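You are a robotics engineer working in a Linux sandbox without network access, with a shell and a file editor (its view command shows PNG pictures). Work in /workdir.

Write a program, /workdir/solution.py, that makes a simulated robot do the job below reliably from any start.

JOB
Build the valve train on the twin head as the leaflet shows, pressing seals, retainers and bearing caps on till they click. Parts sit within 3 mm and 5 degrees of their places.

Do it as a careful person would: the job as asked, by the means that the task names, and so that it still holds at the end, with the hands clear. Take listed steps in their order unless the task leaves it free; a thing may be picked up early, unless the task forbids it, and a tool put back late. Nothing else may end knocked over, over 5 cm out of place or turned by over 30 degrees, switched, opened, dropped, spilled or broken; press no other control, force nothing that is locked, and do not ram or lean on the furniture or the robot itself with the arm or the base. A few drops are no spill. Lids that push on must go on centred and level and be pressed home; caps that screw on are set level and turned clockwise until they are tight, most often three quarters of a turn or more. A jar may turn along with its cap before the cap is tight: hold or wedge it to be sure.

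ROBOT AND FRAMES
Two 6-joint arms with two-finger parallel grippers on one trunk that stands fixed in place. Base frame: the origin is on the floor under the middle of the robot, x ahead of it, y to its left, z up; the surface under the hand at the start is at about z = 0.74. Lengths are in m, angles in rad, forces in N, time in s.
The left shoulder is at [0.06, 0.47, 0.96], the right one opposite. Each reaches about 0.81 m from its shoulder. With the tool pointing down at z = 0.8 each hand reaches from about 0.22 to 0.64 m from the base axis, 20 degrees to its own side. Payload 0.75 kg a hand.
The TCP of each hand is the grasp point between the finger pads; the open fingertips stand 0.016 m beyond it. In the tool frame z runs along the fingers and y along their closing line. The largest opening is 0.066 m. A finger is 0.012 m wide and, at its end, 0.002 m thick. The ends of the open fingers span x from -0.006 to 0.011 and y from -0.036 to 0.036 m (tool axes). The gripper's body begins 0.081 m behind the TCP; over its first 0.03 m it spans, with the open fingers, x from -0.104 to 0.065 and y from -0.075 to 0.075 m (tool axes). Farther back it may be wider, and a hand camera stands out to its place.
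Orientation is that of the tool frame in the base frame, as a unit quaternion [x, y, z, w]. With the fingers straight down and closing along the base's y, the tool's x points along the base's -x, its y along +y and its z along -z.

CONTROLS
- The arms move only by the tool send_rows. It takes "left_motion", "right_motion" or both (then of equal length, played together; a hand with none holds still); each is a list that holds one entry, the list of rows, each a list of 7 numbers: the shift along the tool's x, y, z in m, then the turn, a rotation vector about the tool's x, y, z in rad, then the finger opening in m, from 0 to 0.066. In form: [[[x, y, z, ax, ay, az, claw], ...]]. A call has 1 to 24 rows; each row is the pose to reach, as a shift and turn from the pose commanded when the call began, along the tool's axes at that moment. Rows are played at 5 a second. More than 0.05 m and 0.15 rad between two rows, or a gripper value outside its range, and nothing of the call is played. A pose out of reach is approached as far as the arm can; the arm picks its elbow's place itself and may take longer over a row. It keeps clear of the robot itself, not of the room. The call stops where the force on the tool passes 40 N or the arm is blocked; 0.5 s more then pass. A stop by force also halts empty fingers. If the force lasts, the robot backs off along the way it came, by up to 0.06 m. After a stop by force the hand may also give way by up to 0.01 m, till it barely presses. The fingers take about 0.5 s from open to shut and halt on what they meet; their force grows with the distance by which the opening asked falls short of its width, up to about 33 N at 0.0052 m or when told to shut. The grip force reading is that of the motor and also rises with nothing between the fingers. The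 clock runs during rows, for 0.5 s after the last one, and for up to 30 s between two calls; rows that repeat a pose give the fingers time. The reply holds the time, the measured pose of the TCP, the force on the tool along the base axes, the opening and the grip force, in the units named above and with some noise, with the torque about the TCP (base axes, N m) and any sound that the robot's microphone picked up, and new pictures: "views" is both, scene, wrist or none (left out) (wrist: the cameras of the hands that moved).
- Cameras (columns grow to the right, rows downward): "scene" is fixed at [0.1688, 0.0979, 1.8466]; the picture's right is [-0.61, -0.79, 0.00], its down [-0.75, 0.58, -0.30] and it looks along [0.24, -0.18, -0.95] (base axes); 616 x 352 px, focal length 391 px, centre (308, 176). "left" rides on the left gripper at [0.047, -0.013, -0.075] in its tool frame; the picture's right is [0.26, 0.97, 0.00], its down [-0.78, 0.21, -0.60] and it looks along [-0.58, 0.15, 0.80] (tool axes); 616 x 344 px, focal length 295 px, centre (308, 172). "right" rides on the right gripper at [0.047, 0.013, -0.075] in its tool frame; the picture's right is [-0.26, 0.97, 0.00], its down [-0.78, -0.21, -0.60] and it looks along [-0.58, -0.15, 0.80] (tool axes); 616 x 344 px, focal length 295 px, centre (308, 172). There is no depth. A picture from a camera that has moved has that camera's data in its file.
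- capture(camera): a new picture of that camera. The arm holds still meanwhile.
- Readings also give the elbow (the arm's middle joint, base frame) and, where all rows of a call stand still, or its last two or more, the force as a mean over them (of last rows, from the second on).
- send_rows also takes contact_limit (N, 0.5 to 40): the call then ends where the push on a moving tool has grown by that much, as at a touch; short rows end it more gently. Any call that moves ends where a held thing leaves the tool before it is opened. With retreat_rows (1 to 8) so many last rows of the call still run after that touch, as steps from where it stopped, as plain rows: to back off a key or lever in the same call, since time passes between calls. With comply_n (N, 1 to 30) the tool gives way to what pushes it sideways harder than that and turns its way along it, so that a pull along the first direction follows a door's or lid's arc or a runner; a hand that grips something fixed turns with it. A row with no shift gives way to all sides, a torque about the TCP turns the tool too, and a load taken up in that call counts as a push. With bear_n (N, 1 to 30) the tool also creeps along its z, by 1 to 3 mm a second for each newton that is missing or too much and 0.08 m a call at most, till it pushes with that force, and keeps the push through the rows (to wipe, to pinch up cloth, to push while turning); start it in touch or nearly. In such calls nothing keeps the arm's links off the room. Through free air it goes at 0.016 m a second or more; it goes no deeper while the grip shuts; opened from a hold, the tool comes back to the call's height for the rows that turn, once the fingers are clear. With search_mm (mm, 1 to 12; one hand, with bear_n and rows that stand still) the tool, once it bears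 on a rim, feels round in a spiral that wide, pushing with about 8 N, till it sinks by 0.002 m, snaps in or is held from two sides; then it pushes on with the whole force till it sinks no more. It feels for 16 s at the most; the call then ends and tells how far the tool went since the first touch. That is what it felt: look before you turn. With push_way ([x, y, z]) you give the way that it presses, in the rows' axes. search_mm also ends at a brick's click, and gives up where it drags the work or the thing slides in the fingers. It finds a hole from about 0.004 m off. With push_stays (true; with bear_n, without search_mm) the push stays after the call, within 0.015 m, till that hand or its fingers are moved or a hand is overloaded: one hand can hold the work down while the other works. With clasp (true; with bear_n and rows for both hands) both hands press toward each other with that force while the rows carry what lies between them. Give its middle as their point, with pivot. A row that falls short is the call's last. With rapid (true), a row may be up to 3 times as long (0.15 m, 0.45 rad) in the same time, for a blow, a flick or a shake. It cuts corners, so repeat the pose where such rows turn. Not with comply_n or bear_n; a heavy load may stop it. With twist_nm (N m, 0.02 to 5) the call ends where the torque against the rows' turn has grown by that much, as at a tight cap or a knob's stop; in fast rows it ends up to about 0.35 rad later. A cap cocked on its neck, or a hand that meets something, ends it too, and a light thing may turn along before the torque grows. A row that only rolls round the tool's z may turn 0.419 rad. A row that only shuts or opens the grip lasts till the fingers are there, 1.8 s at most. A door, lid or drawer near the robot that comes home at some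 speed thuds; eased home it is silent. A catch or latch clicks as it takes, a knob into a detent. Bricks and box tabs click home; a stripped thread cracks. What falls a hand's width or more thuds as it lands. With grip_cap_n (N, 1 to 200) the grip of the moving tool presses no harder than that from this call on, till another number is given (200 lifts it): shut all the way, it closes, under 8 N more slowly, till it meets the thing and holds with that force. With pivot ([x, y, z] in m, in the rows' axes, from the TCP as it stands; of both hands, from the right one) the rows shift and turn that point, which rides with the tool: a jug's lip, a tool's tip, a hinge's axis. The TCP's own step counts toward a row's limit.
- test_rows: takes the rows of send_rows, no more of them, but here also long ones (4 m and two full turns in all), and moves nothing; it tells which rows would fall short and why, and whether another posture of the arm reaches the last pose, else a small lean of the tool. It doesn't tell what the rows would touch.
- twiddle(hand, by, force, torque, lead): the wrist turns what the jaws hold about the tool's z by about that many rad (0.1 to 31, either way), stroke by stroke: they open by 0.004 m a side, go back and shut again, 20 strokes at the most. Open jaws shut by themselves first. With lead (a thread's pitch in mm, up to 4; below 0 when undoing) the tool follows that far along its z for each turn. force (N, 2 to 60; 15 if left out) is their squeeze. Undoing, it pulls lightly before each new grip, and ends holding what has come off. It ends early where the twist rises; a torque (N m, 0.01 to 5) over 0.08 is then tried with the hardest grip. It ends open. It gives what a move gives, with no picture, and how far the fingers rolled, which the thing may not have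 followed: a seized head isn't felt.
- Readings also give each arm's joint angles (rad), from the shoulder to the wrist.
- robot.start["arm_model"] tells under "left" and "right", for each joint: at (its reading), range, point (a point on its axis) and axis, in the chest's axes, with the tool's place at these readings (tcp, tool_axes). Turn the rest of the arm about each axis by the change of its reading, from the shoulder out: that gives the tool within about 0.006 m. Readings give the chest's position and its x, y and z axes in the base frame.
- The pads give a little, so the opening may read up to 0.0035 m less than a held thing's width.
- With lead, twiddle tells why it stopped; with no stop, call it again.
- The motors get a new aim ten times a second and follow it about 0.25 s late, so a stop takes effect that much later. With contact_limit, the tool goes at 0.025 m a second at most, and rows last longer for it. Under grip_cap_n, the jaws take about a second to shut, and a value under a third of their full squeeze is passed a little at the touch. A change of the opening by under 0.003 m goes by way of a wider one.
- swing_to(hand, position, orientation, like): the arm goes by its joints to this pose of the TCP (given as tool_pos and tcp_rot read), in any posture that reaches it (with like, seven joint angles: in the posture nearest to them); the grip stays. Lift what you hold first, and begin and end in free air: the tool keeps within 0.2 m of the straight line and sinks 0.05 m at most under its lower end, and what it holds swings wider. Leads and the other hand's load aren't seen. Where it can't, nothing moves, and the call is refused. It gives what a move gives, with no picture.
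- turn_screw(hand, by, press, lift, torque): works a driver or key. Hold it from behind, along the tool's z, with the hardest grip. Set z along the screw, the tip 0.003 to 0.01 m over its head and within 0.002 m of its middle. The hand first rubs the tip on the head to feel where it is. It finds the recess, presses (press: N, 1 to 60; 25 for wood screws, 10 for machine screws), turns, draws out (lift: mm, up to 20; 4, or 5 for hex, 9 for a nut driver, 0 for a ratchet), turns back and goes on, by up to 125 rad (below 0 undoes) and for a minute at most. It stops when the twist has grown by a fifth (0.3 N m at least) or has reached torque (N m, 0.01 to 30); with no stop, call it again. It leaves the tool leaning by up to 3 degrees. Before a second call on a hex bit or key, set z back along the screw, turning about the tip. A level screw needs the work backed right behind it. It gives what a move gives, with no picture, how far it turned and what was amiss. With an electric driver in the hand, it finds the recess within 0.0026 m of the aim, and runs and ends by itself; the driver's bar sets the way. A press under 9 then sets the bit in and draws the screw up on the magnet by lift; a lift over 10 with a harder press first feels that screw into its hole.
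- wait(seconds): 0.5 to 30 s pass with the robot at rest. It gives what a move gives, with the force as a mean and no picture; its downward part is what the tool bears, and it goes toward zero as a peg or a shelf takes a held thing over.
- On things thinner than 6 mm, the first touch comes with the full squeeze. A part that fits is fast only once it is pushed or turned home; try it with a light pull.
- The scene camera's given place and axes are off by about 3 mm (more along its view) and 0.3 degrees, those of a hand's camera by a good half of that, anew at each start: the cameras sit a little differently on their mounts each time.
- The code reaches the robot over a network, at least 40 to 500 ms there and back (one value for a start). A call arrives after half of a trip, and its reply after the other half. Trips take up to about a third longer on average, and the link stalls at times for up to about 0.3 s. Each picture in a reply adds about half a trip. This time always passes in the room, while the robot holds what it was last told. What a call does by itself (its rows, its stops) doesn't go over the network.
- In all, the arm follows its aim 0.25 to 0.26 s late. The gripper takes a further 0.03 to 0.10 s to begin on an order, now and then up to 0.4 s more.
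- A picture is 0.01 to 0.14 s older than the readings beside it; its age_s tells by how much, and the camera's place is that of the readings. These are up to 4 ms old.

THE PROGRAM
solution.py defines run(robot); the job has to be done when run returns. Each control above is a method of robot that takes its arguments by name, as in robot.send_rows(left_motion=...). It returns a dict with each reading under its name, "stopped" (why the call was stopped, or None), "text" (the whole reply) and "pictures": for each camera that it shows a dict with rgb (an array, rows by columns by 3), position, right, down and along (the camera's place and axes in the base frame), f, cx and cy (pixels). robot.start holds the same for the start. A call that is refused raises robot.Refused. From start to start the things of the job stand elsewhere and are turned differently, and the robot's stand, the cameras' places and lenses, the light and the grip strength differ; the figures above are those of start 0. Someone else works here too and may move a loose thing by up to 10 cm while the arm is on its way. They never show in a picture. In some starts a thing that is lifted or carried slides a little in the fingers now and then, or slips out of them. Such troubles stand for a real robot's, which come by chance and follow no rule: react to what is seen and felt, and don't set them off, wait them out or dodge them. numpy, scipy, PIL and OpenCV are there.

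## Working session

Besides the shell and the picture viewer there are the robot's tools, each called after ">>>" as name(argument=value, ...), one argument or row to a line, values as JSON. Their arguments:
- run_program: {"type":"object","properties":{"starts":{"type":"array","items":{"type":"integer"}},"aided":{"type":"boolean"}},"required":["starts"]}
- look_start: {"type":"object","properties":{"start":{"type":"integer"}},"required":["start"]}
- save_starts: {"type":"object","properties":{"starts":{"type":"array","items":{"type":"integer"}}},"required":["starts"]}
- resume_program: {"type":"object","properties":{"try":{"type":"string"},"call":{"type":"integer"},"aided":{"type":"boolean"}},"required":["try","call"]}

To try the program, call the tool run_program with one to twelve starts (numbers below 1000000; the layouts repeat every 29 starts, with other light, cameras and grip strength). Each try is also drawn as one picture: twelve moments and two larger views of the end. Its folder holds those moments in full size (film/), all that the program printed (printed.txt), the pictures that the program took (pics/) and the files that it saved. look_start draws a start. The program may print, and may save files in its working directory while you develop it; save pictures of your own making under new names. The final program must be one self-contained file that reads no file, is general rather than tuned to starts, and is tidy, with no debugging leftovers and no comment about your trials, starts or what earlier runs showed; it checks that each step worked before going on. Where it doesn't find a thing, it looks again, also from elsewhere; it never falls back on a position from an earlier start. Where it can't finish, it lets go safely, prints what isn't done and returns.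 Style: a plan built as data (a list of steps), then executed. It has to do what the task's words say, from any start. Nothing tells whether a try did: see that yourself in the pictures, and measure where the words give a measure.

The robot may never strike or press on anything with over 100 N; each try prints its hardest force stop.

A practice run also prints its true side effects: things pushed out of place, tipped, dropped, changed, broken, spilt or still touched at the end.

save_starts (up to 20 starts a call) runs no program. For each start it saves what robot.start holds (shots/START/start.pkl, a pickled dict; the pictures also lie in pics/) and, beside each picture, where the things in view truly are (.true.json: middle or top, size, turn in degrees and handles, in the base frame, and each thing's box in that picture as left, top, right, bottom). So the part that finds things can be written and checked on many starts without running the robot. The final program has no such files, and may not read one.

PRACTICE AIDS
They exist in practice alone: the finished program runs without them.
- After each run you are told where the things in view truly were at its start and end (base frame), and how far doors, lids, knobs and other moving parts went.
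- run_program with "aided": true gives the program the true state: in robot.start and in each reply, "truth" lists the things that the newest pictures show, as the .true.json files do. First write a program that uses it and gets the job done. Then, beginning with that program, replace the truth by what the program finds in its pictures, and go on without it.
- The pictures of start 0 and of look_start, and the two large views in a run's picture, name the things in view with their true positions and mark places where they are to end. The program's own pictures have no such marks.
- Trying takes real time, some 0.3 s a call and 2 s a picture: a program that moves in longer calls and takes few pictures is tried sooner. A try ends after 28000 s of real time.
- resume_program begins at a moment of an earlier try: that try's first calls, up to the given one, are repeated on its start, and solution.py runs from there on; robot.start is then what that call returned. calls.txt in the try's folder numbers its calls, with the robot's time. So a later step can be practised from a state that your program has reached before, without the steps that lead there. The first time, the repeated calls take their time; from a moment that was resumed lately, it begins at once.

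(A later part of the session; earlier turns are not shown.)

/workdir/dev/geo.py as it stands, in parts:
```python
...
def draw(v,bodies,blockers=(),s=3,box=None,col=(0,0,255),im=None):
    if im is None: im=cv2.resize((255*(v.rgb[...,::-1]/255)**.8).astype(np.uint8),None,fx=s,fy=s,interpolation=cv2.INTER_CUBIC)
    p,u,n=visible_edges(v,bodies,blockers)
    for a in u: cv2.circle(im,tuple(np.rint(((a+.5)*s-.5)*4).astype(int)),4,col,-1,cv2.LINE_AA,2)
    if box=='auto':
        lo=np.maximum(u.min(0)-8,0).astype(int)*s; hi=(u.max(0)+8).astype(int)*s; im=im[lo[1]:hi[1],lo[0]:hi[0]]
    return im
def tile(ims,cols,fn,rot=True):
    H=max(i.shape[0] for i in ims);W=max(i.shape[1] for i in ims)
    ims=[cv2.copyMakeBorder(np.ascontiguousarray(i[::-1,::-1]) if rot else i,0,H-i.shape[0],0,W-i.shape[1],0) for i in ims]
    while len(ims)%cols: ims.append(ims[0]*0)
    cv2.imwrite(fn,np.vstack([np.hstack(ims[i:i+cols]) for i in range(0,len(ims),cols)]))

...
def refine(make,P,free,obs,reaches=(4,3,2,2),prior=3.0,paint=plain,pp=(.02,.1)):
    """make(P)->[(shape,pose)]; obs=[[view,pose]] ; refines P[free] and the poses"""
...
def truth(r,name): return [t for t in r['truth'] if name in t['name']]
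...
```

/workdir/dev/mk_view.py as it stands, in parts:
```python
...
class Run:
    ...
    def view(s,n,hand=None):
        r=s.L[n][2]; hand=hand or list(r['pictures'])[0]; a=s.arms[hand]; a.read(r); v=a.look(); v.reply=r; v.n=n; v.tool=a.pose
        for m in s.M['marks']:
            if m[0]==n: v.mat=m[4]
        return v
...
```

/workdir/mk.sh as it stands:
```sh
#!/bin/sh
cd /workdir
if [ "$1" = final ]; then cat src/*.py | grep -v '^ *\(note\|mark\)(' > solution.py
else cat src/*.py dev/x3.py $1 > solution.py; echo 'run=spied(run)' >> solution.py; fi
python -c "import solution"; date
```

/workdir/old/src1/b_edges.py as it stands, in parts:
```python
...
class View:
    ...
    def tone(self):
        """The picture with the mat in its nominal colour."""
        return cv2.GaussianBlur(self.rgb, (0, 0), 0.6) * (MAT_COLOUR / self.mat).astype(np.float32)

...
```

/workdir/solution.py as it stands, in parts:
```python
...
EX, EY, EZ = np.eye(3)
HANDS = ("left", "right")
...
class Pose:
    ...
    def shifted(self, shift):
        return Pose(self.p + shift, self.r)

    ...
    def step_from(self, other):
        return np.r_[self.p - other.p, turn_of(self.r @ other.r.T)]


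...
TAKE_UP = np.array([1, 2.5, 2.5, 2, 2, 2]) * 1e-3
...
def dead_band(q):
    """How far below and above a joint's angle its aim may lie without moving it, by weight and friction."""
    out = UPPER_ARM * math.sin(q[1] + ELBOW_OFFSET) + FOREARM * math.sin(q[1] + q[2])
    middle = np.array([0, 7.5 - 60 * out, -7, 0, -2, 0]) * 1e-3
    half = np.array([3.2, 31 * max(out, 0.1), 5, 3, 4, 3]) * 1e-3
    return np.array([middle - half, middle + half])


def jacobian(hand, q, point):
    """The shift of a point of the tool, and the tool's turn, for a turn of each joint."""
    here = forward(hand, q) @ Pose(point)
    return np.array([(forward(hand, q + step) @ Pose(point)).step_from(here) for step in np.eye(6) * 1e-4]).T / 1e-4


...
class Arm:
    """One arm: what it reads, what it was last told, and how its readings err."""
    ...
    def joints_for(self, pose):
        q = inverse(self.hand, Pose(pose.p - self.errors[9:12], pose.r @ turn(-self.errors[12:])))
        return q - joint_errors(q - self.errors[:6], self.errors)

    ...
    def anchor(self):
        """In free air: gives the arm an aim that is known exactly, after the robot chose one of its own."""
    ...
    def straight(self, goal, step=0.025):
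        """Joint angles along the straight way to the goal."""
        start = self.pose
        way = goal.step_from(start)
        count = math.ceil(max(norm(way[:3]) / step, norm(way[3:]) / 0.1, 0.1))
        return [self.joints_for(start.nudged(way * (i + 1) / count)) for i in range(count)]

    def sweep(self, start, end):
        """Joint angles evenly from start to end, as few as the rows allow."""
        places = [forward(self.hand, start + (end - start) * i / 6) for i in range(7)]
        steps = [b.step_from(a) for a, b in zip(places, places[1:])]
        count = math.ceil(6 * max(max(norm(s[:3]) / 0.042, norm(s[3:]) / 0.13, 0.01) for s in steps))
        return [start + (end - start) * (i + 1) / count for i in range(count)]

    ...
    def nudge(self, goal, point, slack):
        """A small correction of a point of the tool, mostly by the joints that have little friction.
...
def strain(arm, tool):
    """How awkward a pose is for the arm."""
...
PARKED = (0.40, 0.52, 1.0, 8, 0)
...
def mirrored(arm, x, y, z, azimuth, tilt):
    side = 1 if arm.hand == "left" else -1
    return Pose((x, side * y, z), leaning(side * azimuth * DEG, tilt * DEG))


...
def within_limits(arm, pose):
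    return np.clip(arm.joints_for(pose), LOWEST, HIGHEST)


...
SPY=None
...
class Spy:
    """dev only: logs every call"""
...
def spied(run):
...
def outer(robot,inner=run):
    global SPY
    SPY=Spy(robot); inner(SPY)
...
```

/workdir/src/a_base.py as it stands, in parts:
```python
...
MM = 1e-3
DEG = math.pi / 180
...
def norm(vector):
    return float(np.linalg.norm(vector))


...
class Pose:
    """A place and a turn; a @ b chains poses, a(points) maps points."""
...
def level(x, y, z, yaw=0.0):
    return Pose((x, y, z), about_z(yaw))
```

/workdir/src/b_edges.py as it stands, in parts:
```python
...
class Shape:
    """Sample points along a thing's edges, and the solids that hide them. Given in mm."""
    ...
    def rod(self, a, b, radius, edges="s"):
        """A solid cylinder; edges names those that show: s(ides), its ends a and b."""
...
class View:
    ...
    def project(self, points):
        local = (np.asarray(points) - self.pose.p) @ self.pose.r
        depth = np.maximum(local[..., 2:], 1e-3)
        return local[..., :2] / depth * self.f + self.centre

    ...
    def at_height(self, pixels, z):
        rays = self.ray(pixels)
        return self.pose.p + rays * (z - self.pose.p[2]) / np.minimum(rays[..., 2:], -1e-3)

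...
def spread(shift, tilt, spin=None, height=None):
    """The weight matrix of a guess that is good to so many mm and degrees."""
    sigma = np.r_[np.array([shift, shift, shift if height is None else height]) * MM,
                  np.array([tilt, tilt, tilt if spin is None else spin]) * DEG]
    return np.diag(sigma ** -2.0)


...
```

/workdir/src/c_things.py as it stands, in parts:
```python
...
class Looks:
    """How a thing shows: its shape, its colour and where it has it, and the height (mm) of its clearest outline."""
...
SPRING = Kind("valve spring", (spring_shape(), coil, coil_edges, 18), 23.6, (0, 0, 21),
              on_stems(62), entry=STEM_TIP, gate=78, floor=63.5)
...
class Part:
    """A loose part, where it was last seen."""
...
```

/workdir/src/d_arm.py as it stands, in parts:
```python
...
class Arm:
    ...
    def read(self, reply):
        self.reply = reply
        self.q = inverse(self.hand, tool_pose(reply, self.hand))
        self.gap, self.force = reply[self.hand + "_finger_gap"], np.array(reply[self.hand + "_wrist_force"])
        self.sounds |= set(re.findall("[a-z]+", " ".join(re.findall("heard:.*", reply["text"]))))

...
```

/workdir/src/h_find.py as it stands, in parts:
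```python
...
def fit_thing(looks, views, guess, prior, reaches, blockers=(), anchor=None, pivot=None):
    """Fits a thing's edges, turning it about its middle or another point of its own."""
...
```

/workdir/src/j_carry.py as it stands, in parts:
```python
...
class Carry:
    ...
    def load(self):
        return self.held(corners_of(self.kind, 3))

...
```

View /workdir/v/a.png

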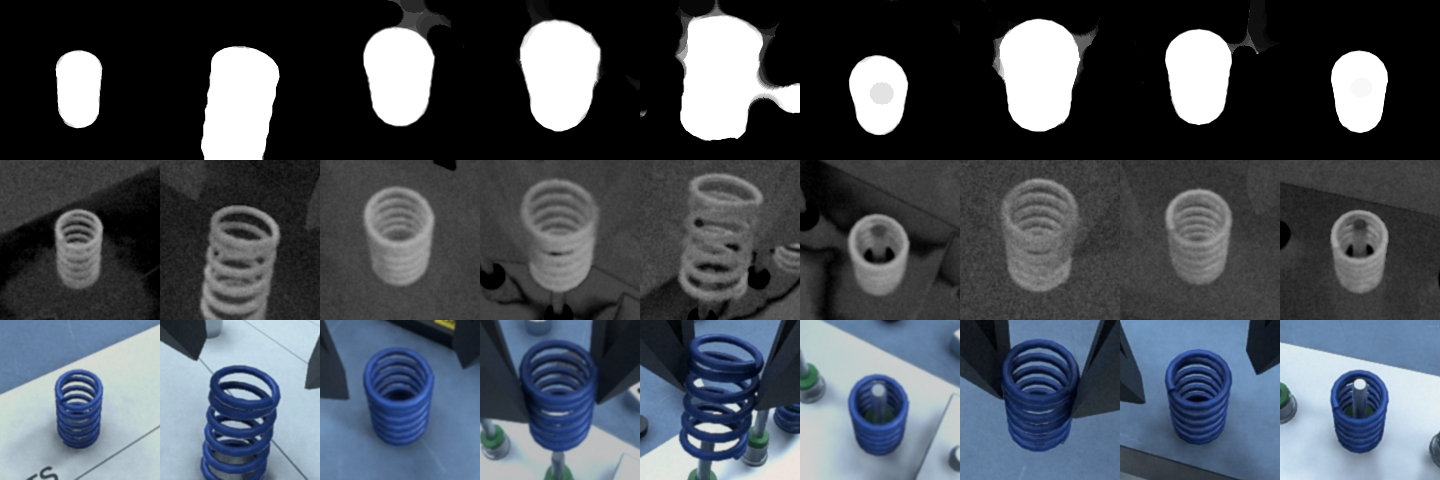

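```bash
cd /workdir; export OMP_NUM_THREADS=1; cat > dev/m_spring2.py <<'E'
exec(open('/workdir/dev/mk_view.py').read())
import time
def helix(P):
    S=Shape(9); t=np.linspace(0,6,97); z=np.interp(t,[0,P['a'],6-P['a'],6],[P['z0'],P['z1'],36-P['z1'],36-P['z0']])
    p=np.c_[P['R']*np.cos(2*np.pi*t),P['R']*np.sin(2*np.pi*t),z]
    for a,b in zip(p,p[1:]): S.rod(a,b,P['r'])
    return S
def wire(tone,scale): return 7*np.clip(tone@np.float32([.55,-1,.455]),0,14)
def closed(tone,scale):
    size=int(np.clip(9*MM*scale,3,35))|1
    return cv2.morphologyEx(cv2.GaussianBlur(wire(tone,scale),(0,0),.6),cv2.MORPH_CLOSE,cv2.getStructuringElement(cv2.MORPH_ELLIPSE,(size,size)))
P=dict(a=1,z0=1.5,z1=4.2,R=10.5,r=1.5)
V=[]
for run in ('013_start9','013_start17','013_start0','013_start2'):
    R=Run(run)
    for m in R.M['marks']:
        if m[5][0][0]=='SPRING' and len(m[5])==1:
            v=R.view(m[0]); pose=Pose(*m[5][0][1:]); T=[t for t in truth(v.reply,'valve spring')]
            if T:
                t=min(T,key=lambda t:norm(t['centre']-pose(SPRING.middle)))
                if norm(t['centre']-pose(SPRING.middle))<.02 and t['tilt']<60: V.append((run[9:],v,pose,t,v.reply[v.arm.hand+'_finger_gap']<.026))
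if 'spring2' in sys.argv[0]:
  H=Looks(helix(P),coil,wire,18); H.middle=SPRING.middle; C=Looks(SPRING.shape,coil,closed,18); obs=[]
  for run,v,pose,t,held in V:
    g=Pose(pose(SPRING.middle),pose.r) if held else Pose(v.at_height(v.project(pose(SPRING.middle)),t['centre'][2])); g=g@Pose(-SPRING.middle); pr=spread(4,8,25); out=[]; t0=time.time()
    F=[fit_thing(SPRING,[v],g,pr,(5,3,2,2)),fit_thing(C,[v],g,pr,(5,3,2,2)),max((fit_thing(H,[v],g@level(0,0,0,k*np.pi/4),pr,(5,3,2,2)) for k in range(8)),key=lambda f:f.share)]
    print(run,v.n,'H' if held else '-','%3.0f'%(norm(v.pose.p-g.p)*1e3),'tilt',t['tilt'],*['| %.2f z%5.1f lean%5.1f'%(f.share,(f.pose(SPRING.middle)[2]-t['centre'][2])*1e3,Part(SPRING,f.pose).lean/DEG) for f in F]); obs.append([v,F[2].pose])
  print(time.time()-t0)
  refine(lambda P:[(helix(P),Pose())],P,['a','z0','z1','r'],obs[::2],reaches=(3,2,2,2),prior=.5,paint=wire)
E
python dev/m_spring2.py
```

```text
9 164 - 178 tilt 0 | 0.78 z -0.7 lean  2.8 | 0.74 z -0.1 lean  3.0 | 0.41 z -1.4 lean  2.4
9 165 - 130 tilt 0 | 0.66 z -2.9 lean  1.8 | 0.61 z -3.1 lean  1.2 | 0.48 z  0.0 lean  0.3
9 172 H 119 tilt 1 | 0.60 z -0.9 lean  5.3 | 0.65 z -0.1 lean  5.3 | 0.40 z -1.4 lean  1.9
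9 173 H 120 tilt 6 | 0.66 z -5.3 lean  5.2 | 0.65 z -4.9 lean  5.5 | 0.40 z -4.1 lean  4.0
9 187 H 121 tilt 3 | 0.66 z -5.7 lean  2.7 | 0.67 z -4.3 lean  3.3 | 0.39 z -2.4 lean  0.2
9 201 - 151 tilt 0 | 0.72 z -7.0 lean  1.9 | 0.70 z -4.6 lean  1.6 | 0.43 z -0.8 lean  0.6
9 203 - 181 tilt 0 | 0.73 z -1.0 lean  2.3 | 0.65 z -5.3 lean  4.4 | 0.55 z -0.8 lean  3.9
9 204 - 131 tilt 0 | 0.64 z -1.2 lean  0.9 | 0.63 z -1.7 lean  1.0 | 0.53 z  1.2 lean  0.9
9 209 H 120 tilt 1 | 0.73 z -1.5 lean  1.2 | 0.68 z -1.5 lean  3.6 | 0.46 z  1.3 lean  1.1
9 210 H 120 tilt 0 | 0.69 z -1.2 lean  0.7 | 0.69 z -1.3 lean  2.6 | 0.46 z  1.9 lean  1.7
9 224 H 121 tilt 1 | 0.66 z -1.5 lean  1.0 | 0.75 z -1.0 lean  1.5 | 0.49 z -4.0 lean  7.4
9 233 - 152 tilt 0 | 0.62 z -5.5 lean  2.8 | 0.57 z -3.6 lean  3.8 | 0.51 z -0.9 lean  1.6
9 234 - 178 tilt 0 | 0.77 z -5.6 lean  1.2 | 0.79 z -5.5 lean  2.9 | 0.57 z -5.6 lean  1.3
9 235 - 176 tilt 0 | 0.72 z -4.1 lean  3.9 | 0.67 z -5.4 lean  4.3 | 0.51 z -3.9 lean  7.5
9 236 - 124 tilt 0 | 0.62 z -1.9 lean  0.9 | 0.68 z -1.5 lean  3.3 | 0.42 z -3.2 lean  5.1
9 243 H 114 tilt 6 | 0.48 z -2.7 lean  1.3 | 0.48 z -1.4 lean  0.2 | 0.37 z -4.1 lean  5.1
9 244 H 115 tilt 10 | 0.53 z -1.4 lean  2.9 | 0.53 z -1.7 lean  2.4 | 0.41 z  1.7 lean  4.6
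9 254 H 112 tilt 13 | 0.38 z  0.4 lean  5.1 | 0.45 z  0.6 lean  7.5 | 0.36 z -3.4 lean  4.3
17 77 - 184 tilt 0 | 0.76 z -0.1 lean  2.7 | 0.76 z -0.2 lean  3.3 | 0.53 z  1.9 lean  1.0
17 78 - 136 tilt 0 | 0.64 z -1.4 lean  1.9 | 0.67 z -2.1 lean  1.9 | 0.54 z  0.3 lean  0.5
17 85 H 119 tilt 2 | 0.57 z -2.2 lean  1.2 | 0.61 z -4.0 lean  2.0 | 0.52 z -1.6 lean  2.4
17 91 - 177 tilt 0 | 0.71 z -0.7 lean  0.9 | 0.74 z -4.3 lean  3.1 | 0.52 z -2.9 lean  4.5
17 92 - 130 tilt 0 | 0.73 z -1.7 lean  1.2 | 0.80 z -2.0 lean  0.1 | 0.54 z  1.2 lean  2.2
17 99 H 119 tilt 1 | 0.74 z -1.9 lean  0.3 | 0.73 z -2.1 lean  3.0 | 0.49 z  1.0 lean  2.0
17 105 - 179 tilt 0 | 0.77 z  0.0 lean  2.2 | 0.74 z -0.2 lean  2.5 | 0.53 z  1.1 lean  1.7
17 106 - 132 tilt 0 | 0.75 z -1.4 lean  1.1 | 0.73 z -2.0 lean  0.5 | 0.52 z  1.4 lean  0.2
17 110 H 117 tilt 1 | 0.75 z -2.2 lean  0.8 | 0.73 z -3.1 lean  3.0 | 0.49 z  0.0 lean  1.8
17 127 - 185 tilt 0 | 0.76 z -0.2 lean  1.7 | 0.64 z -7.2 lean  3.9 | 0.55 z -0.2 lean  2.2
17 128 - 138 tilt 0 | 0.75 z -1.3 lean  1.1 | 0.75 z -1.9 lean  1.2 | 0.51 z  0.2 lean  1.6
17 135 H 121 tilt 1 | 0.76 z -2.7 lean  1.0 | 0.72 z -3.4 lean  2.3 | 0.46 z  0.7 lean  1.0
0 153 - 181 tilt 0 | 0.70 z -2.8 lean  1.8 | 0.75 z -2.7 lean  1.7 | 0.53 z  0.7 lean  2.1
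0 154 - 135 tilt 0 | 0.68 z -2.1 lean  0.7 | 0.65 z -2.2 lean  0.3 | 0.49 z  2.0 lean  0.7
0 161 H 121 tilt 1 | 0.72 z -2.3 lean  1.2 | 0.74 z -1.5 lean  0.9 | 0.45 z -2.7 lean  0.5
0 162 H 122 tilt 1 | 0.72 z -2.6 lean  0.4 | 0.70 z -2.6 lean  2.7 | 0.45 z -0.3 lean  2.9
0 172 H 122 tilt 1 | 0.62 z -3.5 lean  2.3 | 0.68 z -3.0 lean  3.5 | 0.46 z -4.7 lean  6.3
0 187 - 154 tilt 0 | 0.71 z -6.2 lean  0.7 | 0.81 z -5.2 lean  0.6 | 0.47 z -2.6 lean  3.0
0 189 - 254 tilt 0 | 0.71 z-12.2 lean  2.7 | 0.81 z -5.1 lean  2.4 | 0.54 z -2.5 lean  0.7
0 190 - 246 tilt 0 | 0.70 z -9.5 lean  3.4 | 0.67 z-12.5 lean  2.0 | 0.59 z -0.9 lean  0.2
0 191 - 176 tilt 0 | 0.72 z -6.8 lean  1.5 | 0.72 z -6.7 lean  4.8 | 0.53 z -3.8 lean  3.8
0 192 - 124 tilt 0 | 0.56 z -2.5 lean  1.5 | 0.68 z -2.1 lean  3.0 | 0.45 z -4.3 lean  4.9
0 199 H 114 tilt 6 | 0.62 z -2.1 lean  5.0 | 0.67 z -2.0 lean  8.4 | 0.43 z -0.2 lean  5.6
0 200 H 114 tilt 2 | 0.58 z -0.8 lean  0.8 | 0.58 z -3.9 lean  7.4 | 0.40 z  1.4 lean  0.5
0 214 H 114 tilt 2 | 0.56 z -1.2 lean  1.3 | 0.65 z -4.5 lean  7.9 | 0.40 z  1.0 lean  0.9
0 229 - 146 tilt 0 | 0.54 z -4.5 lean  6.1 | 0.58 z -3.1 lean  0.3 | 0.43 z -1.0 lean  0.8
0 230 - 173 tilt 0 | 0.71 z -3.5 lean  1.7 | 0.75 z -6.2 lean  3.6 | 0.54 z -0.0 lean  1.2
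0 231 - 176 tilt 0 | 0.69 z -4.4 lean  3.6 | 0.70 z -4.1 lean  3.9 | 0.49 z  1.5 lean  3.2
0 232 - 120 tilt 0 | 0.55 z -2.7 lean  0.4 | 0.61 z -2.3 lean  0.7 | 0.43 z  0.4 lean  1.9
0 240 H 119 tilt 2 | 0.55 z -4.4 lean  6.5 | 0.61 z -3.9 lean  5.9 | 0.40 z -1.0 lean  2.8
0 241 H 119 tilt 2 | 0.59 z -3.1 lean  4.1 | 0.62 z -2.9 lean  1.8 | 0.42 z -1.1 lean  2.9
0 248 H 119 tilt 2 | 0.62 z -2.9 lean  4.2 | 0.67 z -3.4 lean  2.8 | 0.41 z -1.0 lean  2.6
0 261 H 117 tilt 18 | 0.46 z -5.0 lean 19.5 | 0.58 z -4.2 lean 20.9 | 0.41 z -6.5 lean 25.0
0 262 H 113 tilt 12 | 0.51 z -3.3 lean 10.3 | 0.53 z -1.8 lean 13.9 | 0.41 z -4.4 lean 11.9
0 273 H 113 tilt 3 | 0.50 z -2.0 lean  2.7 | 0.55 z -0.3 lean  5.4 | 0.38 z  0.3 lean  3.1
0 290 H 115 tilt 3 | 0.52 z -3.3 lean  2.6 | 0.53 z -2.4 lean  1.6 | 0.44 z -0.1 lean  4.1
0 291 H 115 tilt 1 | 0.51 z -3.4 lean  2.3 | 0.58 z -2.4 lean  0.6 | 0.42 z -0.4 lean  2.0
0 300 H 116 tilt 2 | 0.58 z -3.6 lean  1.9 | 0.55 z -2.5 lean  2.4 | 0.44 z -0.5 lean  2.7
0 316 - 146 tilt 0 | 0.36 z  7.3 lean  0.6 | 0.32 z  8.4 lean  0.8 | 0.29 z  5.1 lean  0.5
0 320 - 159 tilt 0 | 0.63 z -8.0 lean  1.0 | 0.68 z -5.9 lean  2.0 | 0.47 z -2.2 lean  4.2
0 321 - 119 tilt 0 | 0.51 z -5.7 lean  2.0 | 0.61 z -4.5 lean  0.6 | 0.41 z -2.7 lean  2.1
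0 331 - 249 tilt 0 | 0.76 z-10.6 lean  3.7 | 0.84 z -4.2 lean  3.0 | 0.59 z -3.4 lean  0.6
0 332 - 252 tilt 0 | 0.71 z -8.9 lean  3.3 | 0.76 z -4.3 lean  2.2 | 0.48 z -8.3 lean 10.6
0 334 - 172 tilt 0 | 0.64 z -5.8 lean  1.7 | 0.73 z -4.0 lean  3.4 | 0.49 z -4.9 lean  6.6
0 335 - 115 tilt 0 | 0.55 z -2.2 lean  0.7 | 0.59 z -1.7 lean  1.3 | 0.40 z  1.3 lean  2.4
0 340 H 110 tilt 4 | 0.66 z -0.6 lean  1.8 | 0.68 z -0.1 lean  3.4 | 0.45 z  1.1 lean  3.0
0 341 H 110 tilt 4 | 0.63 z -1.3 lean  0.2 | 0.65 z -0.7 lean  2.8 | 0.45 z  0.5 lean  3.1
0 354 H 110 tilt 4 | 0.62 z -1.3 lean  1.0 | 0.62 z -0.6 lean  2.7 | 0.45 z  0.6 lean  3.2
0 368 - 141 tilt 0 | 0.57 z -3.6 lean 10.9 | 0.52 z -1.5 lean  7.4 | 0.45 z -0.4 lean  3.3
2 186 - 183 tilt 0 | 0.78 z  0.1 lean  1.4 | 0.67 z -5.5 lean  2.6 | 0.54 z  0.9 lean  1.4
2 187 - 136 tilt 0 | 0.78 z -1.8 lean  0.7 | 0.81 z -1.8 lean  0.6 | 0.57 z  1.4 lean  1.0
2 191 H 122 tilt 1 | 0.73 z -1.8 lean  0.0 | 0.73 z -2.0 lean  1.3 | 0.48 z  0.1 lean  0.3
2 192 H 123 tilt 1 | 0.76 z -1.8 lean  0.8 | 0.73 z -3.0 lean  3.5 | 0.47 z -1.3 lean  1.8
2 206 H 123 tilt 1 | 0.71 z -2.9 lean  2.4 | 0.74 z -2.8 lean  3.1 | 0.48 z  0.1 lean  1.4
2 216 - 157 tilt 0 | 0.78 z -3.5 lean  0.8 | 0.70 z -6.0 lean  3.2 | 0.49 z  0.4 lean  0.3
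2 217 - 173 tilt 0 | 0.70 z -6.1 lean  2.0 | 0.76 z -4.6 lean  2.0 | 0.48 z -0.2 lean  1.7
2 218 - 121 tilt 0 | 0.64 z -4.7 lean  0.3 | 0.71 z -3.8 lean  0.4 | 0.48 z -0.4 lean  1.8
2 222 H 114 tilt 1 | 0.61 z -0.7 lean  2.3 | 0.75 z -0.6 lean  1.4 | 0.46 z -1.3 lean  0.4
2 223 H 114 tilt 4 | 0.66 z -0.7 lean  0.2 | 0.76 z -0.5 lean  4.0 | 0.47 z  0.3 lean  4.9
2 237 H 114 tilt 4 | 0.58 z -1.0 lean  3.0 | 0.73 z -0.6 lean  4.1 | 0.45 z  0.2 lean  5.0
2 247 - 144 tilt 0 | 0.64 z -2.5 lean  5.3 | 0.69 z -2.1 lean  2.2 | 0.42 z  1.5 lean  6.3
2 249 - 176 tilt 0 | 0.60 z -0.8 lean  3.9 | 0.64 z -0.9 lean  2.5 | 0.55 z  3.4 lean  1.2
2 250 - 124 tilt 0 | 0.56 z -0.4 lean  0.9 | 0.65 z -0.2 lean  0.5 | 0.49 z  1.9 lean  0.9
2 257 H 112 tilt 1 | 0.36 z -0.6 lean  7.7 | 0.43 z -2.4 lean  3.4 | 0.46 z  2.2 lean  1.6
2 258 H 112 tilt 1 | 0.38 z -0.8 lean  3.4 | 0.45 z -2.7 lean  3.7 | 0.47 z  1.0 lean  1.4
2 272 H 113 tilt 3 | 0.50 z -1.6 lean  5.5 | 0.55 z -1.1 lean  1.3 | 0.34 z  0.6 lean  1.5
2 283 - 137 tilt 0 | 0.49 z -5.2 lean  1.6 | 0.61 z -4.4 lean  5.0 | 0.40 z -4.9 lean  2.9
2 286 - 172 tilt 0 | 0.64 z -1.7 lean  2.9 | 0.68 z -2.8 lean  2.6 | 0.56 z  2.1 lean  2.0
2 287 - 123 tilt 0 | 0.59 z -2.0 lean  0.7 | 0.68 z -2.1 lean  0.6 | 0.48 z -0.2 lean  0.5
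2 295 H 114 tilt 1 | 0.36 z -0.7 lean  6.0 | 0.43 z -0.1 lean  1.1 | 0.44 z  1.6 lean  1.3
2 296 H 115 tilt 4 | 0.39 z -0.9 lean  5.4 | 0.42 z -0.4 lean  3.4 | 0.43 z  1.0 lean  3.3
2 310 H 114 tilt 7 | 0.49 z -0.3 lean  3.1 | 0.55 z  0.5 lean  6.9 | 0.40 z  2.1 lean  7.1
2 324 - 144 tilt 0 | 0.44 z -2.5 lean  9.6 | 0.50 z -2.8 lean  0.8 | 0.34 z -1.4 lean  1.5
0.18156075477600098
a=0.77(0.01) z0=1.48(0.04) z1=2.63(0.05) r=1.28(0.00) hit 0.42
```

```bash
cd /workdir; export OMP_NUM_THREADS=1; cat > /tmp/a.py <<'E'
exec(open('/workdir/dev/m_spring2.py').read())
P=dict(a=.75,z0=1.3,z1=2.6,R=10.5,r=1.3)
def fits(H,V,pr=spread(4,8,25)):
    out=[]
    for run,v,pose,t,held in V:
        g=Pose(pose(SPRING.middle),pose.r) if held else Pose(v.at_height(v.project(pose(SPRING.middle)),t['centre'][2])); g=g@Pose(-SPRING.middle)
        out.append(max((fit_thing(H,[v],g@level(0,0,0,k*np.pi/4),pr,(5,3,2,2)) for k in range(8)),key=lambda f:f.share))
    z=np.array([(f.pose(SPRING.middle)[2]-x[3]['centre'][2])*1e3 for f,x in zip(out,V)]); l=np.array([abs(Part(SPRING,f.pose).lean/DEG-x[3]['tilt']) for f,x in zip(out,V)])
    print('share %.2f z %.1f sd %.1f lean err %.1f p90 %.1f'%(np.mean([f.share for f in out]),np.median(z),z.std(),np.median(l),np.percentile(l,90)))
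    return out
for it in range(3):
    H=Looks(helix(P),coil,wire,18); H.middle=SPRING.middle; F=fits(H,V[::2]); obs=[[x[1],f.pose] for x,f in zip(V[::2],F)]
    P=refine(lambda P:[(helix(P),Pose())],P,['a','z0','z1','r'],obs,reaches=(3,2,2,2),prior=.5,paint=wire)
tile([cv2.resize(draw(v,[(helix(P),p)],s=3,box='auto'),(300,380)) for v,p in obs[::3][:10]],5,'v/a.png')
E
python /tmp/a.py
```

```text
share 0.50 z 0.9 sd 2.4 lean err 0.7 p90 2.6
a=0.69(0.00) z0=1.44(0.04) z1=2.02(0.04) r=1.22(0.00) hit 0.45
share 0.51 z 1.2 sd 2.0 lean err 0.5 p90 2.5
a=0.65(0.00) z0=1.42(0.04) z1=1.69(0.04) r=1.21(0.00) hit 0.47
share 0.52 z 1.0 sd 2.1 lean err 0.5 p90 2.1
a=0.64(0.00) z0=1.45(0.04) z1=1.60(0.04) r=1.20(0.00) hit 0.46
```

View /workdir/v/a.png

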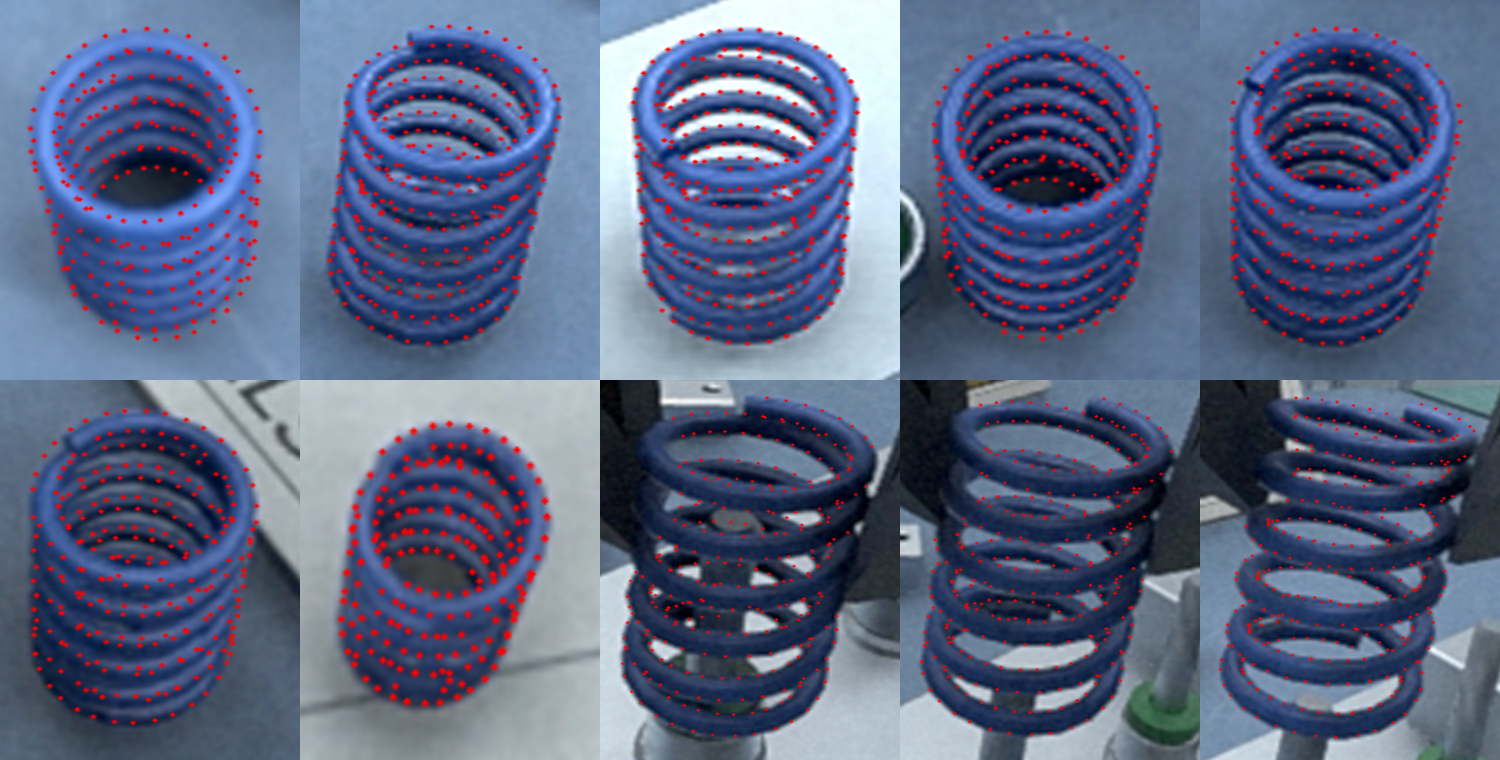

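```bash
cd /workdir; cat > dev/exp6.py <<'E'
def steer(self,goal,point,slack,gain=1,sink=None,waist=3.2e-3,rest=0,take=1):
    miss = (goal @ Pose(point)).step_from(self.pose @ Pose(point))
    miss[[0,1,3,4,5]]*=gain
    if sink is not None: miss[2]=-sink
    J=jacobian(self.hand, self.q, point) / slack[:, None]
    for sh in (0.01,1e-5):
        ease = np.diag(1 / np.array([0.01, sh, 0.01, 0.006, 0.012, 0.015]))
        step = np.linalg.lstsq(np.vstack([J,ease]), np.r_[miss / slack, np.zeros(6)], rcond=None)[0]
        if step[1]>0: break
    play=self.aim-self.q; low,high=dead_band(self.q); low[0],high[0]=-waist,waist
    low, high = np.minimum(low, play), np.maximum(high, play)
    play=np.clip(play+(high-low)*step/TAKE_UP*take,low,high)
    return self.play([self.q+step+play],rest)
def run(robot):
    rng=np.random.default_rng(int(robot.start['left_tool_pos'][0]*1e4)); arms=[Arm(robot,h) for h in HANDS]; out=[]
    for a in arms: a.anchor(); a.run(a.sweep(a.q,a.joints_for(mirrored(a,*PARKED))))
    point=np.array([3*MM,0,20*MM]); slack=np.r_[np.array([.25,.25,.8])*MM,np.array([1,1,2])*DEG]
    for trial in range(8):
        arm=arms[trial//4]
        while 1:
            place=(rng.uniform(.36,.48),rng.uniform(-.03,.2),.895,rng.uniform(-80,0),rng.choice([4,13,22,30]))
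            goal=mirrored(arm,*place)
            if strain(arm,goal)<1.2 and strain(arm,goal.shifted(-.03*EZ))<2: break
        for variant in range(5):
            away=mirrored(arm,place[0]+rng.uniform(-.08,.03),place[1]+rng.uniform(0,.1),.96,*place[3:])
            arm.run(arm.sweep(arm.q,within_limits(arm,away))); arm.run(arm.sweep(arm.q,arm.joints_for(goal.shifted(.04*EZ))),rest=1)
            g=goal.shifted(np.r_[rng.normal(0,1.5*MM,2),0]); arm.run(arm.straight(g.shifted(.024*EZ)),rest=1); g=g.shifted(np.r_[rng.normal(0,.5*MM,2),0]); E=[]
            def rec(h):
                u=np.array([math.cos(arm.q[0]),math.sin(arm.q[0]),0]); m=-arm.miss(g.shifted(h*EZ),point); E.append(np.r_[m@u,m@np.cross(EZ,u),m[2]]/MM)
            rec(.024)
            kw=[None,dict(gain=1),dict(gain=.6,waist=2e-3),dict(gain=.8,waist=2e-3,take=.4),dict(gain=.8,waist=2e-3,take=.4,rest=2)][variant]
            for i in range(3):
                if variant==0: arm.nudge(g.shifted(.0225*EZ),point,np.r_[np.array([0.25, 0.25, 1.2]) * MM, np.array([1,1,3]) * DEG])
                else: steer(arm,g.shifted(.0225*EZ),point,slack*(1,1,2,1,1,1),sink=.4*MM,**kw)
                rec(.0225)
            for h in np.array([18,13.5,9,4.5,0])*MM:
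                if variant==0: arm.run([arm.joints_for(g.shifted(h*EZ))])
                else: steer(arm,g.shifted(h*EZ),point,slack,**kw)
                rec(h)
            out.append((variant,arm.q.copy(),np.array(E),norm(arm.pose.step_from(g)[3:])/DEG))
        if trial==3: arm.run(arm.sweep(arm.q,arm.joints_for(mirrored(arm,*PARKED))))
        pickle.dump(out,open('exp.pkl','wb'))
E
cat > mkx.sh <<'E'
#!/bin/sh
./mk.sh $1; sed -i 's/^run=spied(run)$/def outer(robot,inner=run):\n    global SPY\n    SPY=Spy(robot); inner(SPY)\nrun=outer/' solution.py
E
chmod +x mkx.sh; ./mkx.sh dev/exp6.py
```

```text
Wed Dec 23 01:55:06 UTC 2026
```

>>> run_program(
  starts=[0,2,9],
  aided=true,
)

```text
start 0: the program ran to its end; ended at 442 s after 445 calls; force stops 0; side effects: none; picture: runs/015_start0/film.png
truly, at the start (base frame, m): blue valve spring middle [0.502, 0.292, 0.764], turned 38.0 degrees; bucket tappet middle [0.292, 0.2, 0.752], turned 151.0 degrees; blue valve spring middle [0.289, 0.273, 0.758], turned 108.0 degrees; bucket tappet middle [0.331, 0.024, 0.752], turned -180.0 degrees; blue valve spring middle [0.569, 0.278, 0.764], turned 83.0 degrees; bucket tappet middle [0.4, 0.413, 0.752], turned -102.0 degrees; blue valve spring middle [0.359, 0.2, 0.764], turned -88.0 degrees; bucket tappet middle [0.439, 0.313, 0.758], turned -170.0 degrees; cam housing middle [0.339, -0.334, 0.764], turned -91.0 degrees; camshaft middle [0.445, -0.361, 0.77], turned -102.0 degrees; stem seal middle [0.319, 0.345, 0.752], turned -105.0 degrees; spring retainer middle [0.371, 0.081, 0.745], turned -160.0 degrees; stem seal middle [0.618, 0.248, 0.746], turned 96.0 degrees; spring retainer middle [0.584, -0.082, 0.745], turned 162.0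 degrees; spring retainer middle [0.381, 0.313, 0.751], turned -76.0 degrees; spring retainer middle [0.354, -0.028, 0.745], turned 148.0 degrees
truly, at the end (base frame, m): blue valve spring middle [0.502, 0.292, 0.764], turned 38.0 degrees; bucket tappet middle [0.292, 0.2, 0.752], turned 151.0 degrees; blue valve spring middle [0.289, 0.273, 0.758], turned 108.0 degrees; bucket tappet middle [0.331, 0.024, 0.752], turned -180.0 degrees; blue valve spring middle [0.569, 0.278, 0.764], turned 83.0 degrees; bucket tappet middle [0.4, 0.413, 0.752], turned -102.0 degrees; blue valve spring middle [0.359, 0.2, 0.764], turned -88.0 degrees; bucket tappet middle [0.439, 0.313, 0.758], turned -170.0 degrees; cam housing middle [0.339, -0.334, 0.764], turned -91.0 degrees; camshaft middle [0.445, -0.361, 0.77], turned -102.0 degrees; stem seal middle [0.319, 0.345, 0.752], turned -105.0 degrees; spring retainer middle [0.371, 0.081, 0.745], turned -160.0 degrees; stem seal middle [0.618, 0.248, 0.746], turned 96.0 degrees; spring retainer middle [0.584, -0.082, 0.745], turned 162.0 degrees; stem seal middle [0.285, 0.117, 0.746], turned -103.0 degrees; spring retainer middle [0.381, 0.313, 0.751], turned -76.0 degrees

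start 2: the program ran to its end; ended at 509 s after 445 calls; force stops 0; side effects: none; picture: runs/015_start2/film.png
truly, at the start (base frame, m): blue valve spring middle [0.399, 0.291, 0.758], turned 61.0 degrees; bucket tappet middle [0.523, 0.276, 0.752], turned 168.0 degrees; bucket tappet middle [0.383, 0.096, 0.758], turned 107.0 degrees; blue valve spring middle [0.507, -0.23, 0.758], turned 135.0 degrees; bucket tappet middle [0.591, -0.191, 0.752], turned 148.0 degrees; blue valve spring middle [0.434, 0.087, 0.764], turned -156.0 degrees; bucket tappet middle [0.525, -0.091, 0.752], turned 141.0 degrees; cam housing middle [0.286, -0.262, 0.764], turned 104.0 degrees; camshaft middle [0.446, -0.504, 0.77], turned -112.0 degrees; spring retainer middle [0.66, 0.174, 0.745], turned -124.0 degrees; spring retainer middle [0.273, -0.075, 0.745], turned -84.0 degrees; stem seal middle [0.224, -0.066, 0.746], turned 163.0 degrees; spring retainer middle [0.635, 0.072, 0.745], turned -58.0 degrees; spring retainer middle [0.597, -0.05, 0.745], turned -127.0 degrees; bearing cap middle [0.539, -0.325, 0.749], turned 39.0 degrees; bearing cap middle [0.329, -0.572, 0.749], turned 106.0 degrees
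truly, at the end (base frame, m): blue valve spring middle [0.399, 0.291, 0.758], turned 61.0 degrees; bucket tappet middle [0.523, 0.276, 0.752], turned 168.0 degrees; blue valve spring middle [0.241, 0.193, 0.758], turned 121.0 degrees; bucket tappet middle [0.383, 0.096, 0.758], turned 107.0 degrees; blue valve spring middle [0.507, -0.23, 0.758], turned 135.0 degrees; bucket tappet middle [0.591, -0.191, 0.752], turned 148.0 degrees; blue valve spring middle [0.434, 0.087, 0.764], turned -156.0 degrees; bucket tappet middle [0.525, -0.091, 0.752], turned 141.0 degrees; cam housing middle [0.286, -0.262, 0.764], turned 104.0 degrees; camshaft middle [0.446, -0.504, 0.77], turned -112.0 degrees; spring retainer middle [0.66, 0.174, 0.745], turned -124.0 degrees; spring retainer middle [0.273, -0.075, 0.745], turned -84.0 degrees; spring retainer middle [0.635, 0.072, 0.745], turned -58.0 degrees; spring retainer middle [0.597, -0.05, 0.745], turned -127.0 degrees; bearing cap middle [0.539, -0.325, 0.749], turned 39.0 degrees; bearing cap middle [0.329, -0.572, 0.749], turned 106.0 degrees

start 9: the program ran to its end; ended at 443 s after 445 calls; force stops 0; side effects: none; picture: runs/015_start9/film.png
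truly, at the start (base frame, m): blue valve spring middle [0.474, 0.389, 0.758], turned -33.0 degrees; bucket tappet middle [0.426, 0.21, 0.758], turned -168.0 degrees; blue valve spring middle [0.284, 0.32, 0.752], turned 82.0 degrees; bucket tappet middle [0.615, -0.057, 0.752], turned -89.0 degrees; blue valve spring middle [0.534, 0.235, 0.764], turned 102.0 degrees; bucket tappet middle [0.373, 0.296, 0.758], turned 164.0 degrees; blue valve spring middle [0.374, -0.166, 0.758], turned -61.0 degrees; bucket tappet middle [0.493, 0.116, 0.758], turned -11.0 degrees; cam housing middle [0.341, -0.348, 0.764], turned 104.0 degrees; camshaft middle [0.488, -0.383, 0.77], turned -106.0 degrees; stem seal middle [0.422, 0.166, 0.752], turned -88.0 degrees; spring retainer middle [0.634, 0.137, 0.745], turned 37.0 degrees; stem seal middle [0.496, 0.279, 0.752], turned -71.0 degrees; spring retainer middle [0.348, -0.006, 0.745], turned -31.0 degrees; stem seal middle [0.351, 0.041, 0.746], turned -118.0 degrees; spring retainer middle [0.584, -0.112, 0.745], turned 30.0 degrees
truly, at the end (base frame, m): blue valve spring middle [0.474, 0.389, 0.758], turned -33.0 degrees; bucket tappet middle [0.426, 0.21, 0.758], turned -168.0 degrees; blue valve spring middle [0.284, 0.32, 0.752], turned 82.0 degrees; bucket tappet middle [0.615, -0.057, 0.752], turned -89.0 degrees; blue valve spring middle [0.534, 0.235, 0.764], turned 102.0 degrees; bucket tappet middle [0.373, 0.296, 0.758], turned 164.0 degrees; blue valve spring middle [0.374, -0.166, 0.758], turned -61.0 degrees; bucket tappet middle [0.493, 0.116, 0.758], turned -11.0 degrees; cam housing middle [0.341, -0.348, 0.764], turned 104.0 degrees; camshaft middle [0.488, -0.383, 0.77], turned -106.0 degrees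; stem seal middle [0.422, 0.166, 0.752], turned -88.0 degrees; spring retainer middle [0.634, 0.137, 0.745], turned 37.0 degrees; stem seal middle [0.496, 0.279, 0.752], turned -71.0 degrees; spring retainer middle [0.348, -0.006, 0.745], turned -31.0 degrees; stem seal middle [0.351, 0.041, 0.746], turned -118.0 degrees; spring retainer middle [0.584, -0.112, 0.745], turned 30.0 degrees
```

```bash
cd /workdir; cat > dev/an9.py <<'E'
import pickle,glob,sys,numpy as np
np.set_printoptions(precision=2,suppress=True,linewidth=200)
O=[o for f in glob.glob(f'/workdir/runs/{sys.argv[1]}_*/exp.pkl') for o in pickle.load(open(f,'rb'))]
for v in sorted({o[0] for o in O}):
    E=np.array([o[2] for o in O if o[0]==v]); print('variant',v,len(E),'turn',np.mean([o[3] for o in O if o[0]==v]).round(2))
    for k,n in enumerate('rtz'): print('  ',n,'mean',E[:,:,k].mean(0),'rms',np.sqrt((E[:,:,k]**2).mean(0)))
    print('   lat p95',np.percentile(np.hypot(E[:,4:,0],E[:,4:,1]),95).round(2))
E
python dev/an9.py 015
```

```text
variant 0 24 turn 0.26
   r mean [ 0.94 -0.51 -0.3   0.47  0.93  1.02  1.11  0.88  0.89] rms [1.48 1.68 1.1  1.08 1.25 1.2  1.31 1.08 1.06]
   t mean [-0.05 -0.02  0.23 -0.12 -0.11  0.09  0.2  -0.07  0.04] rms [1.72 0.98 0.85 0.99 0.83 0.6  0.6  0.52 0.55]
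   z mean [ 1.31 -0.1  -0.44 -0.2   0.96  1.01  0.89  0.87  0.79] rms [1.89 1.93 1.61 1.41 1.49 1.26 1.32 1.42 1.  ]
   lat p95 2.18
variant 1 24 turn 0.92
   r mean [ 0.66 -0.94 -0.09  0.56  0.21  0.46  0.43  0.55  0.12] rms [1.29 1.43 0.84 1.19 0.99 1.09 0.87 0.8  0.75]
   t mean [ 0.39  0.01  0.09  0.12  0.13  0.08  0.08  0.01 -0.04] rms [1.41 0.88 0.83 0.83 0.68 0.58 0.76 0.81 0.78]
   z mean [ 1.04  0.08 -0.83 -1.53 -0.51  0.05 -0.48 -0.47 -0.69] rms [1.71 1.64 1.9  2.45 1.4  1.23 1.57 1.22 1.47]
   lat p95 2.2
variant 2 24 turn 0.9
   r mean [ 0.76 -0.52 -0.56 -0.08  0.54  0.83  0.83  0.64  0.63] rms [1.37 1.03 0.98 0.82 0.94 1.23 1.26 1.06 0.97]
   t mean [ 0.13  0.18 -0.07 -0.16 -0.04 -0.18 -0.04  0.2   0.24] rms [1.08 0.96 0.6  0.49 0.57 0.63 0.57 0.64 0.59]
   z mean [ 1.09  0.3  -1.33 -2.19  0.28 -0.37 -0.17 -0.96 -0.46] rms [1.44 1.57 2.14 2.79 1.1  1.38 1.25 1.7  1.12]
   lat p95 2.23
variant 3 24 turn 1.02
   r mean [ 0.75 -0.4  -0.76 -0.49  0.59  1.12  0.6   0.17  0.17] rms [1.15 0.88 1.03 0.88 1.02 1.34 1.03 0.78 0.58]
   t mean [-0.25 -0.18  0.09  0.04  0.19  0.21  0.11  0.08 -0.1 ] rms [1.66 1.32 0.64 0.58 0.82 0.74 0.8  0.53 0.37]
   z mean [ 1.06  0.76 -0.65 -1.98  0.2   0.58 -0.31 -0.82 -0.4 ] rms [1.79 1.74 1.75 2.75 1.06 1.45 1.56 1.5  0.96]
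   lat p95 1.97
variant 4 24 turn 0.99
   r mean [ 1.01 -0.58 -0.45 -0.05  0.34  0.62  0.46  0.32  0.27] rms [1.44 1.16 0.91 0.71 0.72 0.94 0.82 0.82 0.86]
   t mean [-0.01  0.28  0.14 -0.05 -0.03 -0.04 -0.11  0.04  0.03] rms [1.14 0.77 0.74 0.64 0.58 0.49 0.53 0.63 0.53]
   z mean [ 0.98  0.2  -0.68 -1.71  0.12 -0.2  -0.24 -1.12 -0.3 ] rms [1.36 2.11 2.66 3.25 1.01 1.28 1.57 1.96 1.67]
   lat p95 1.65
```

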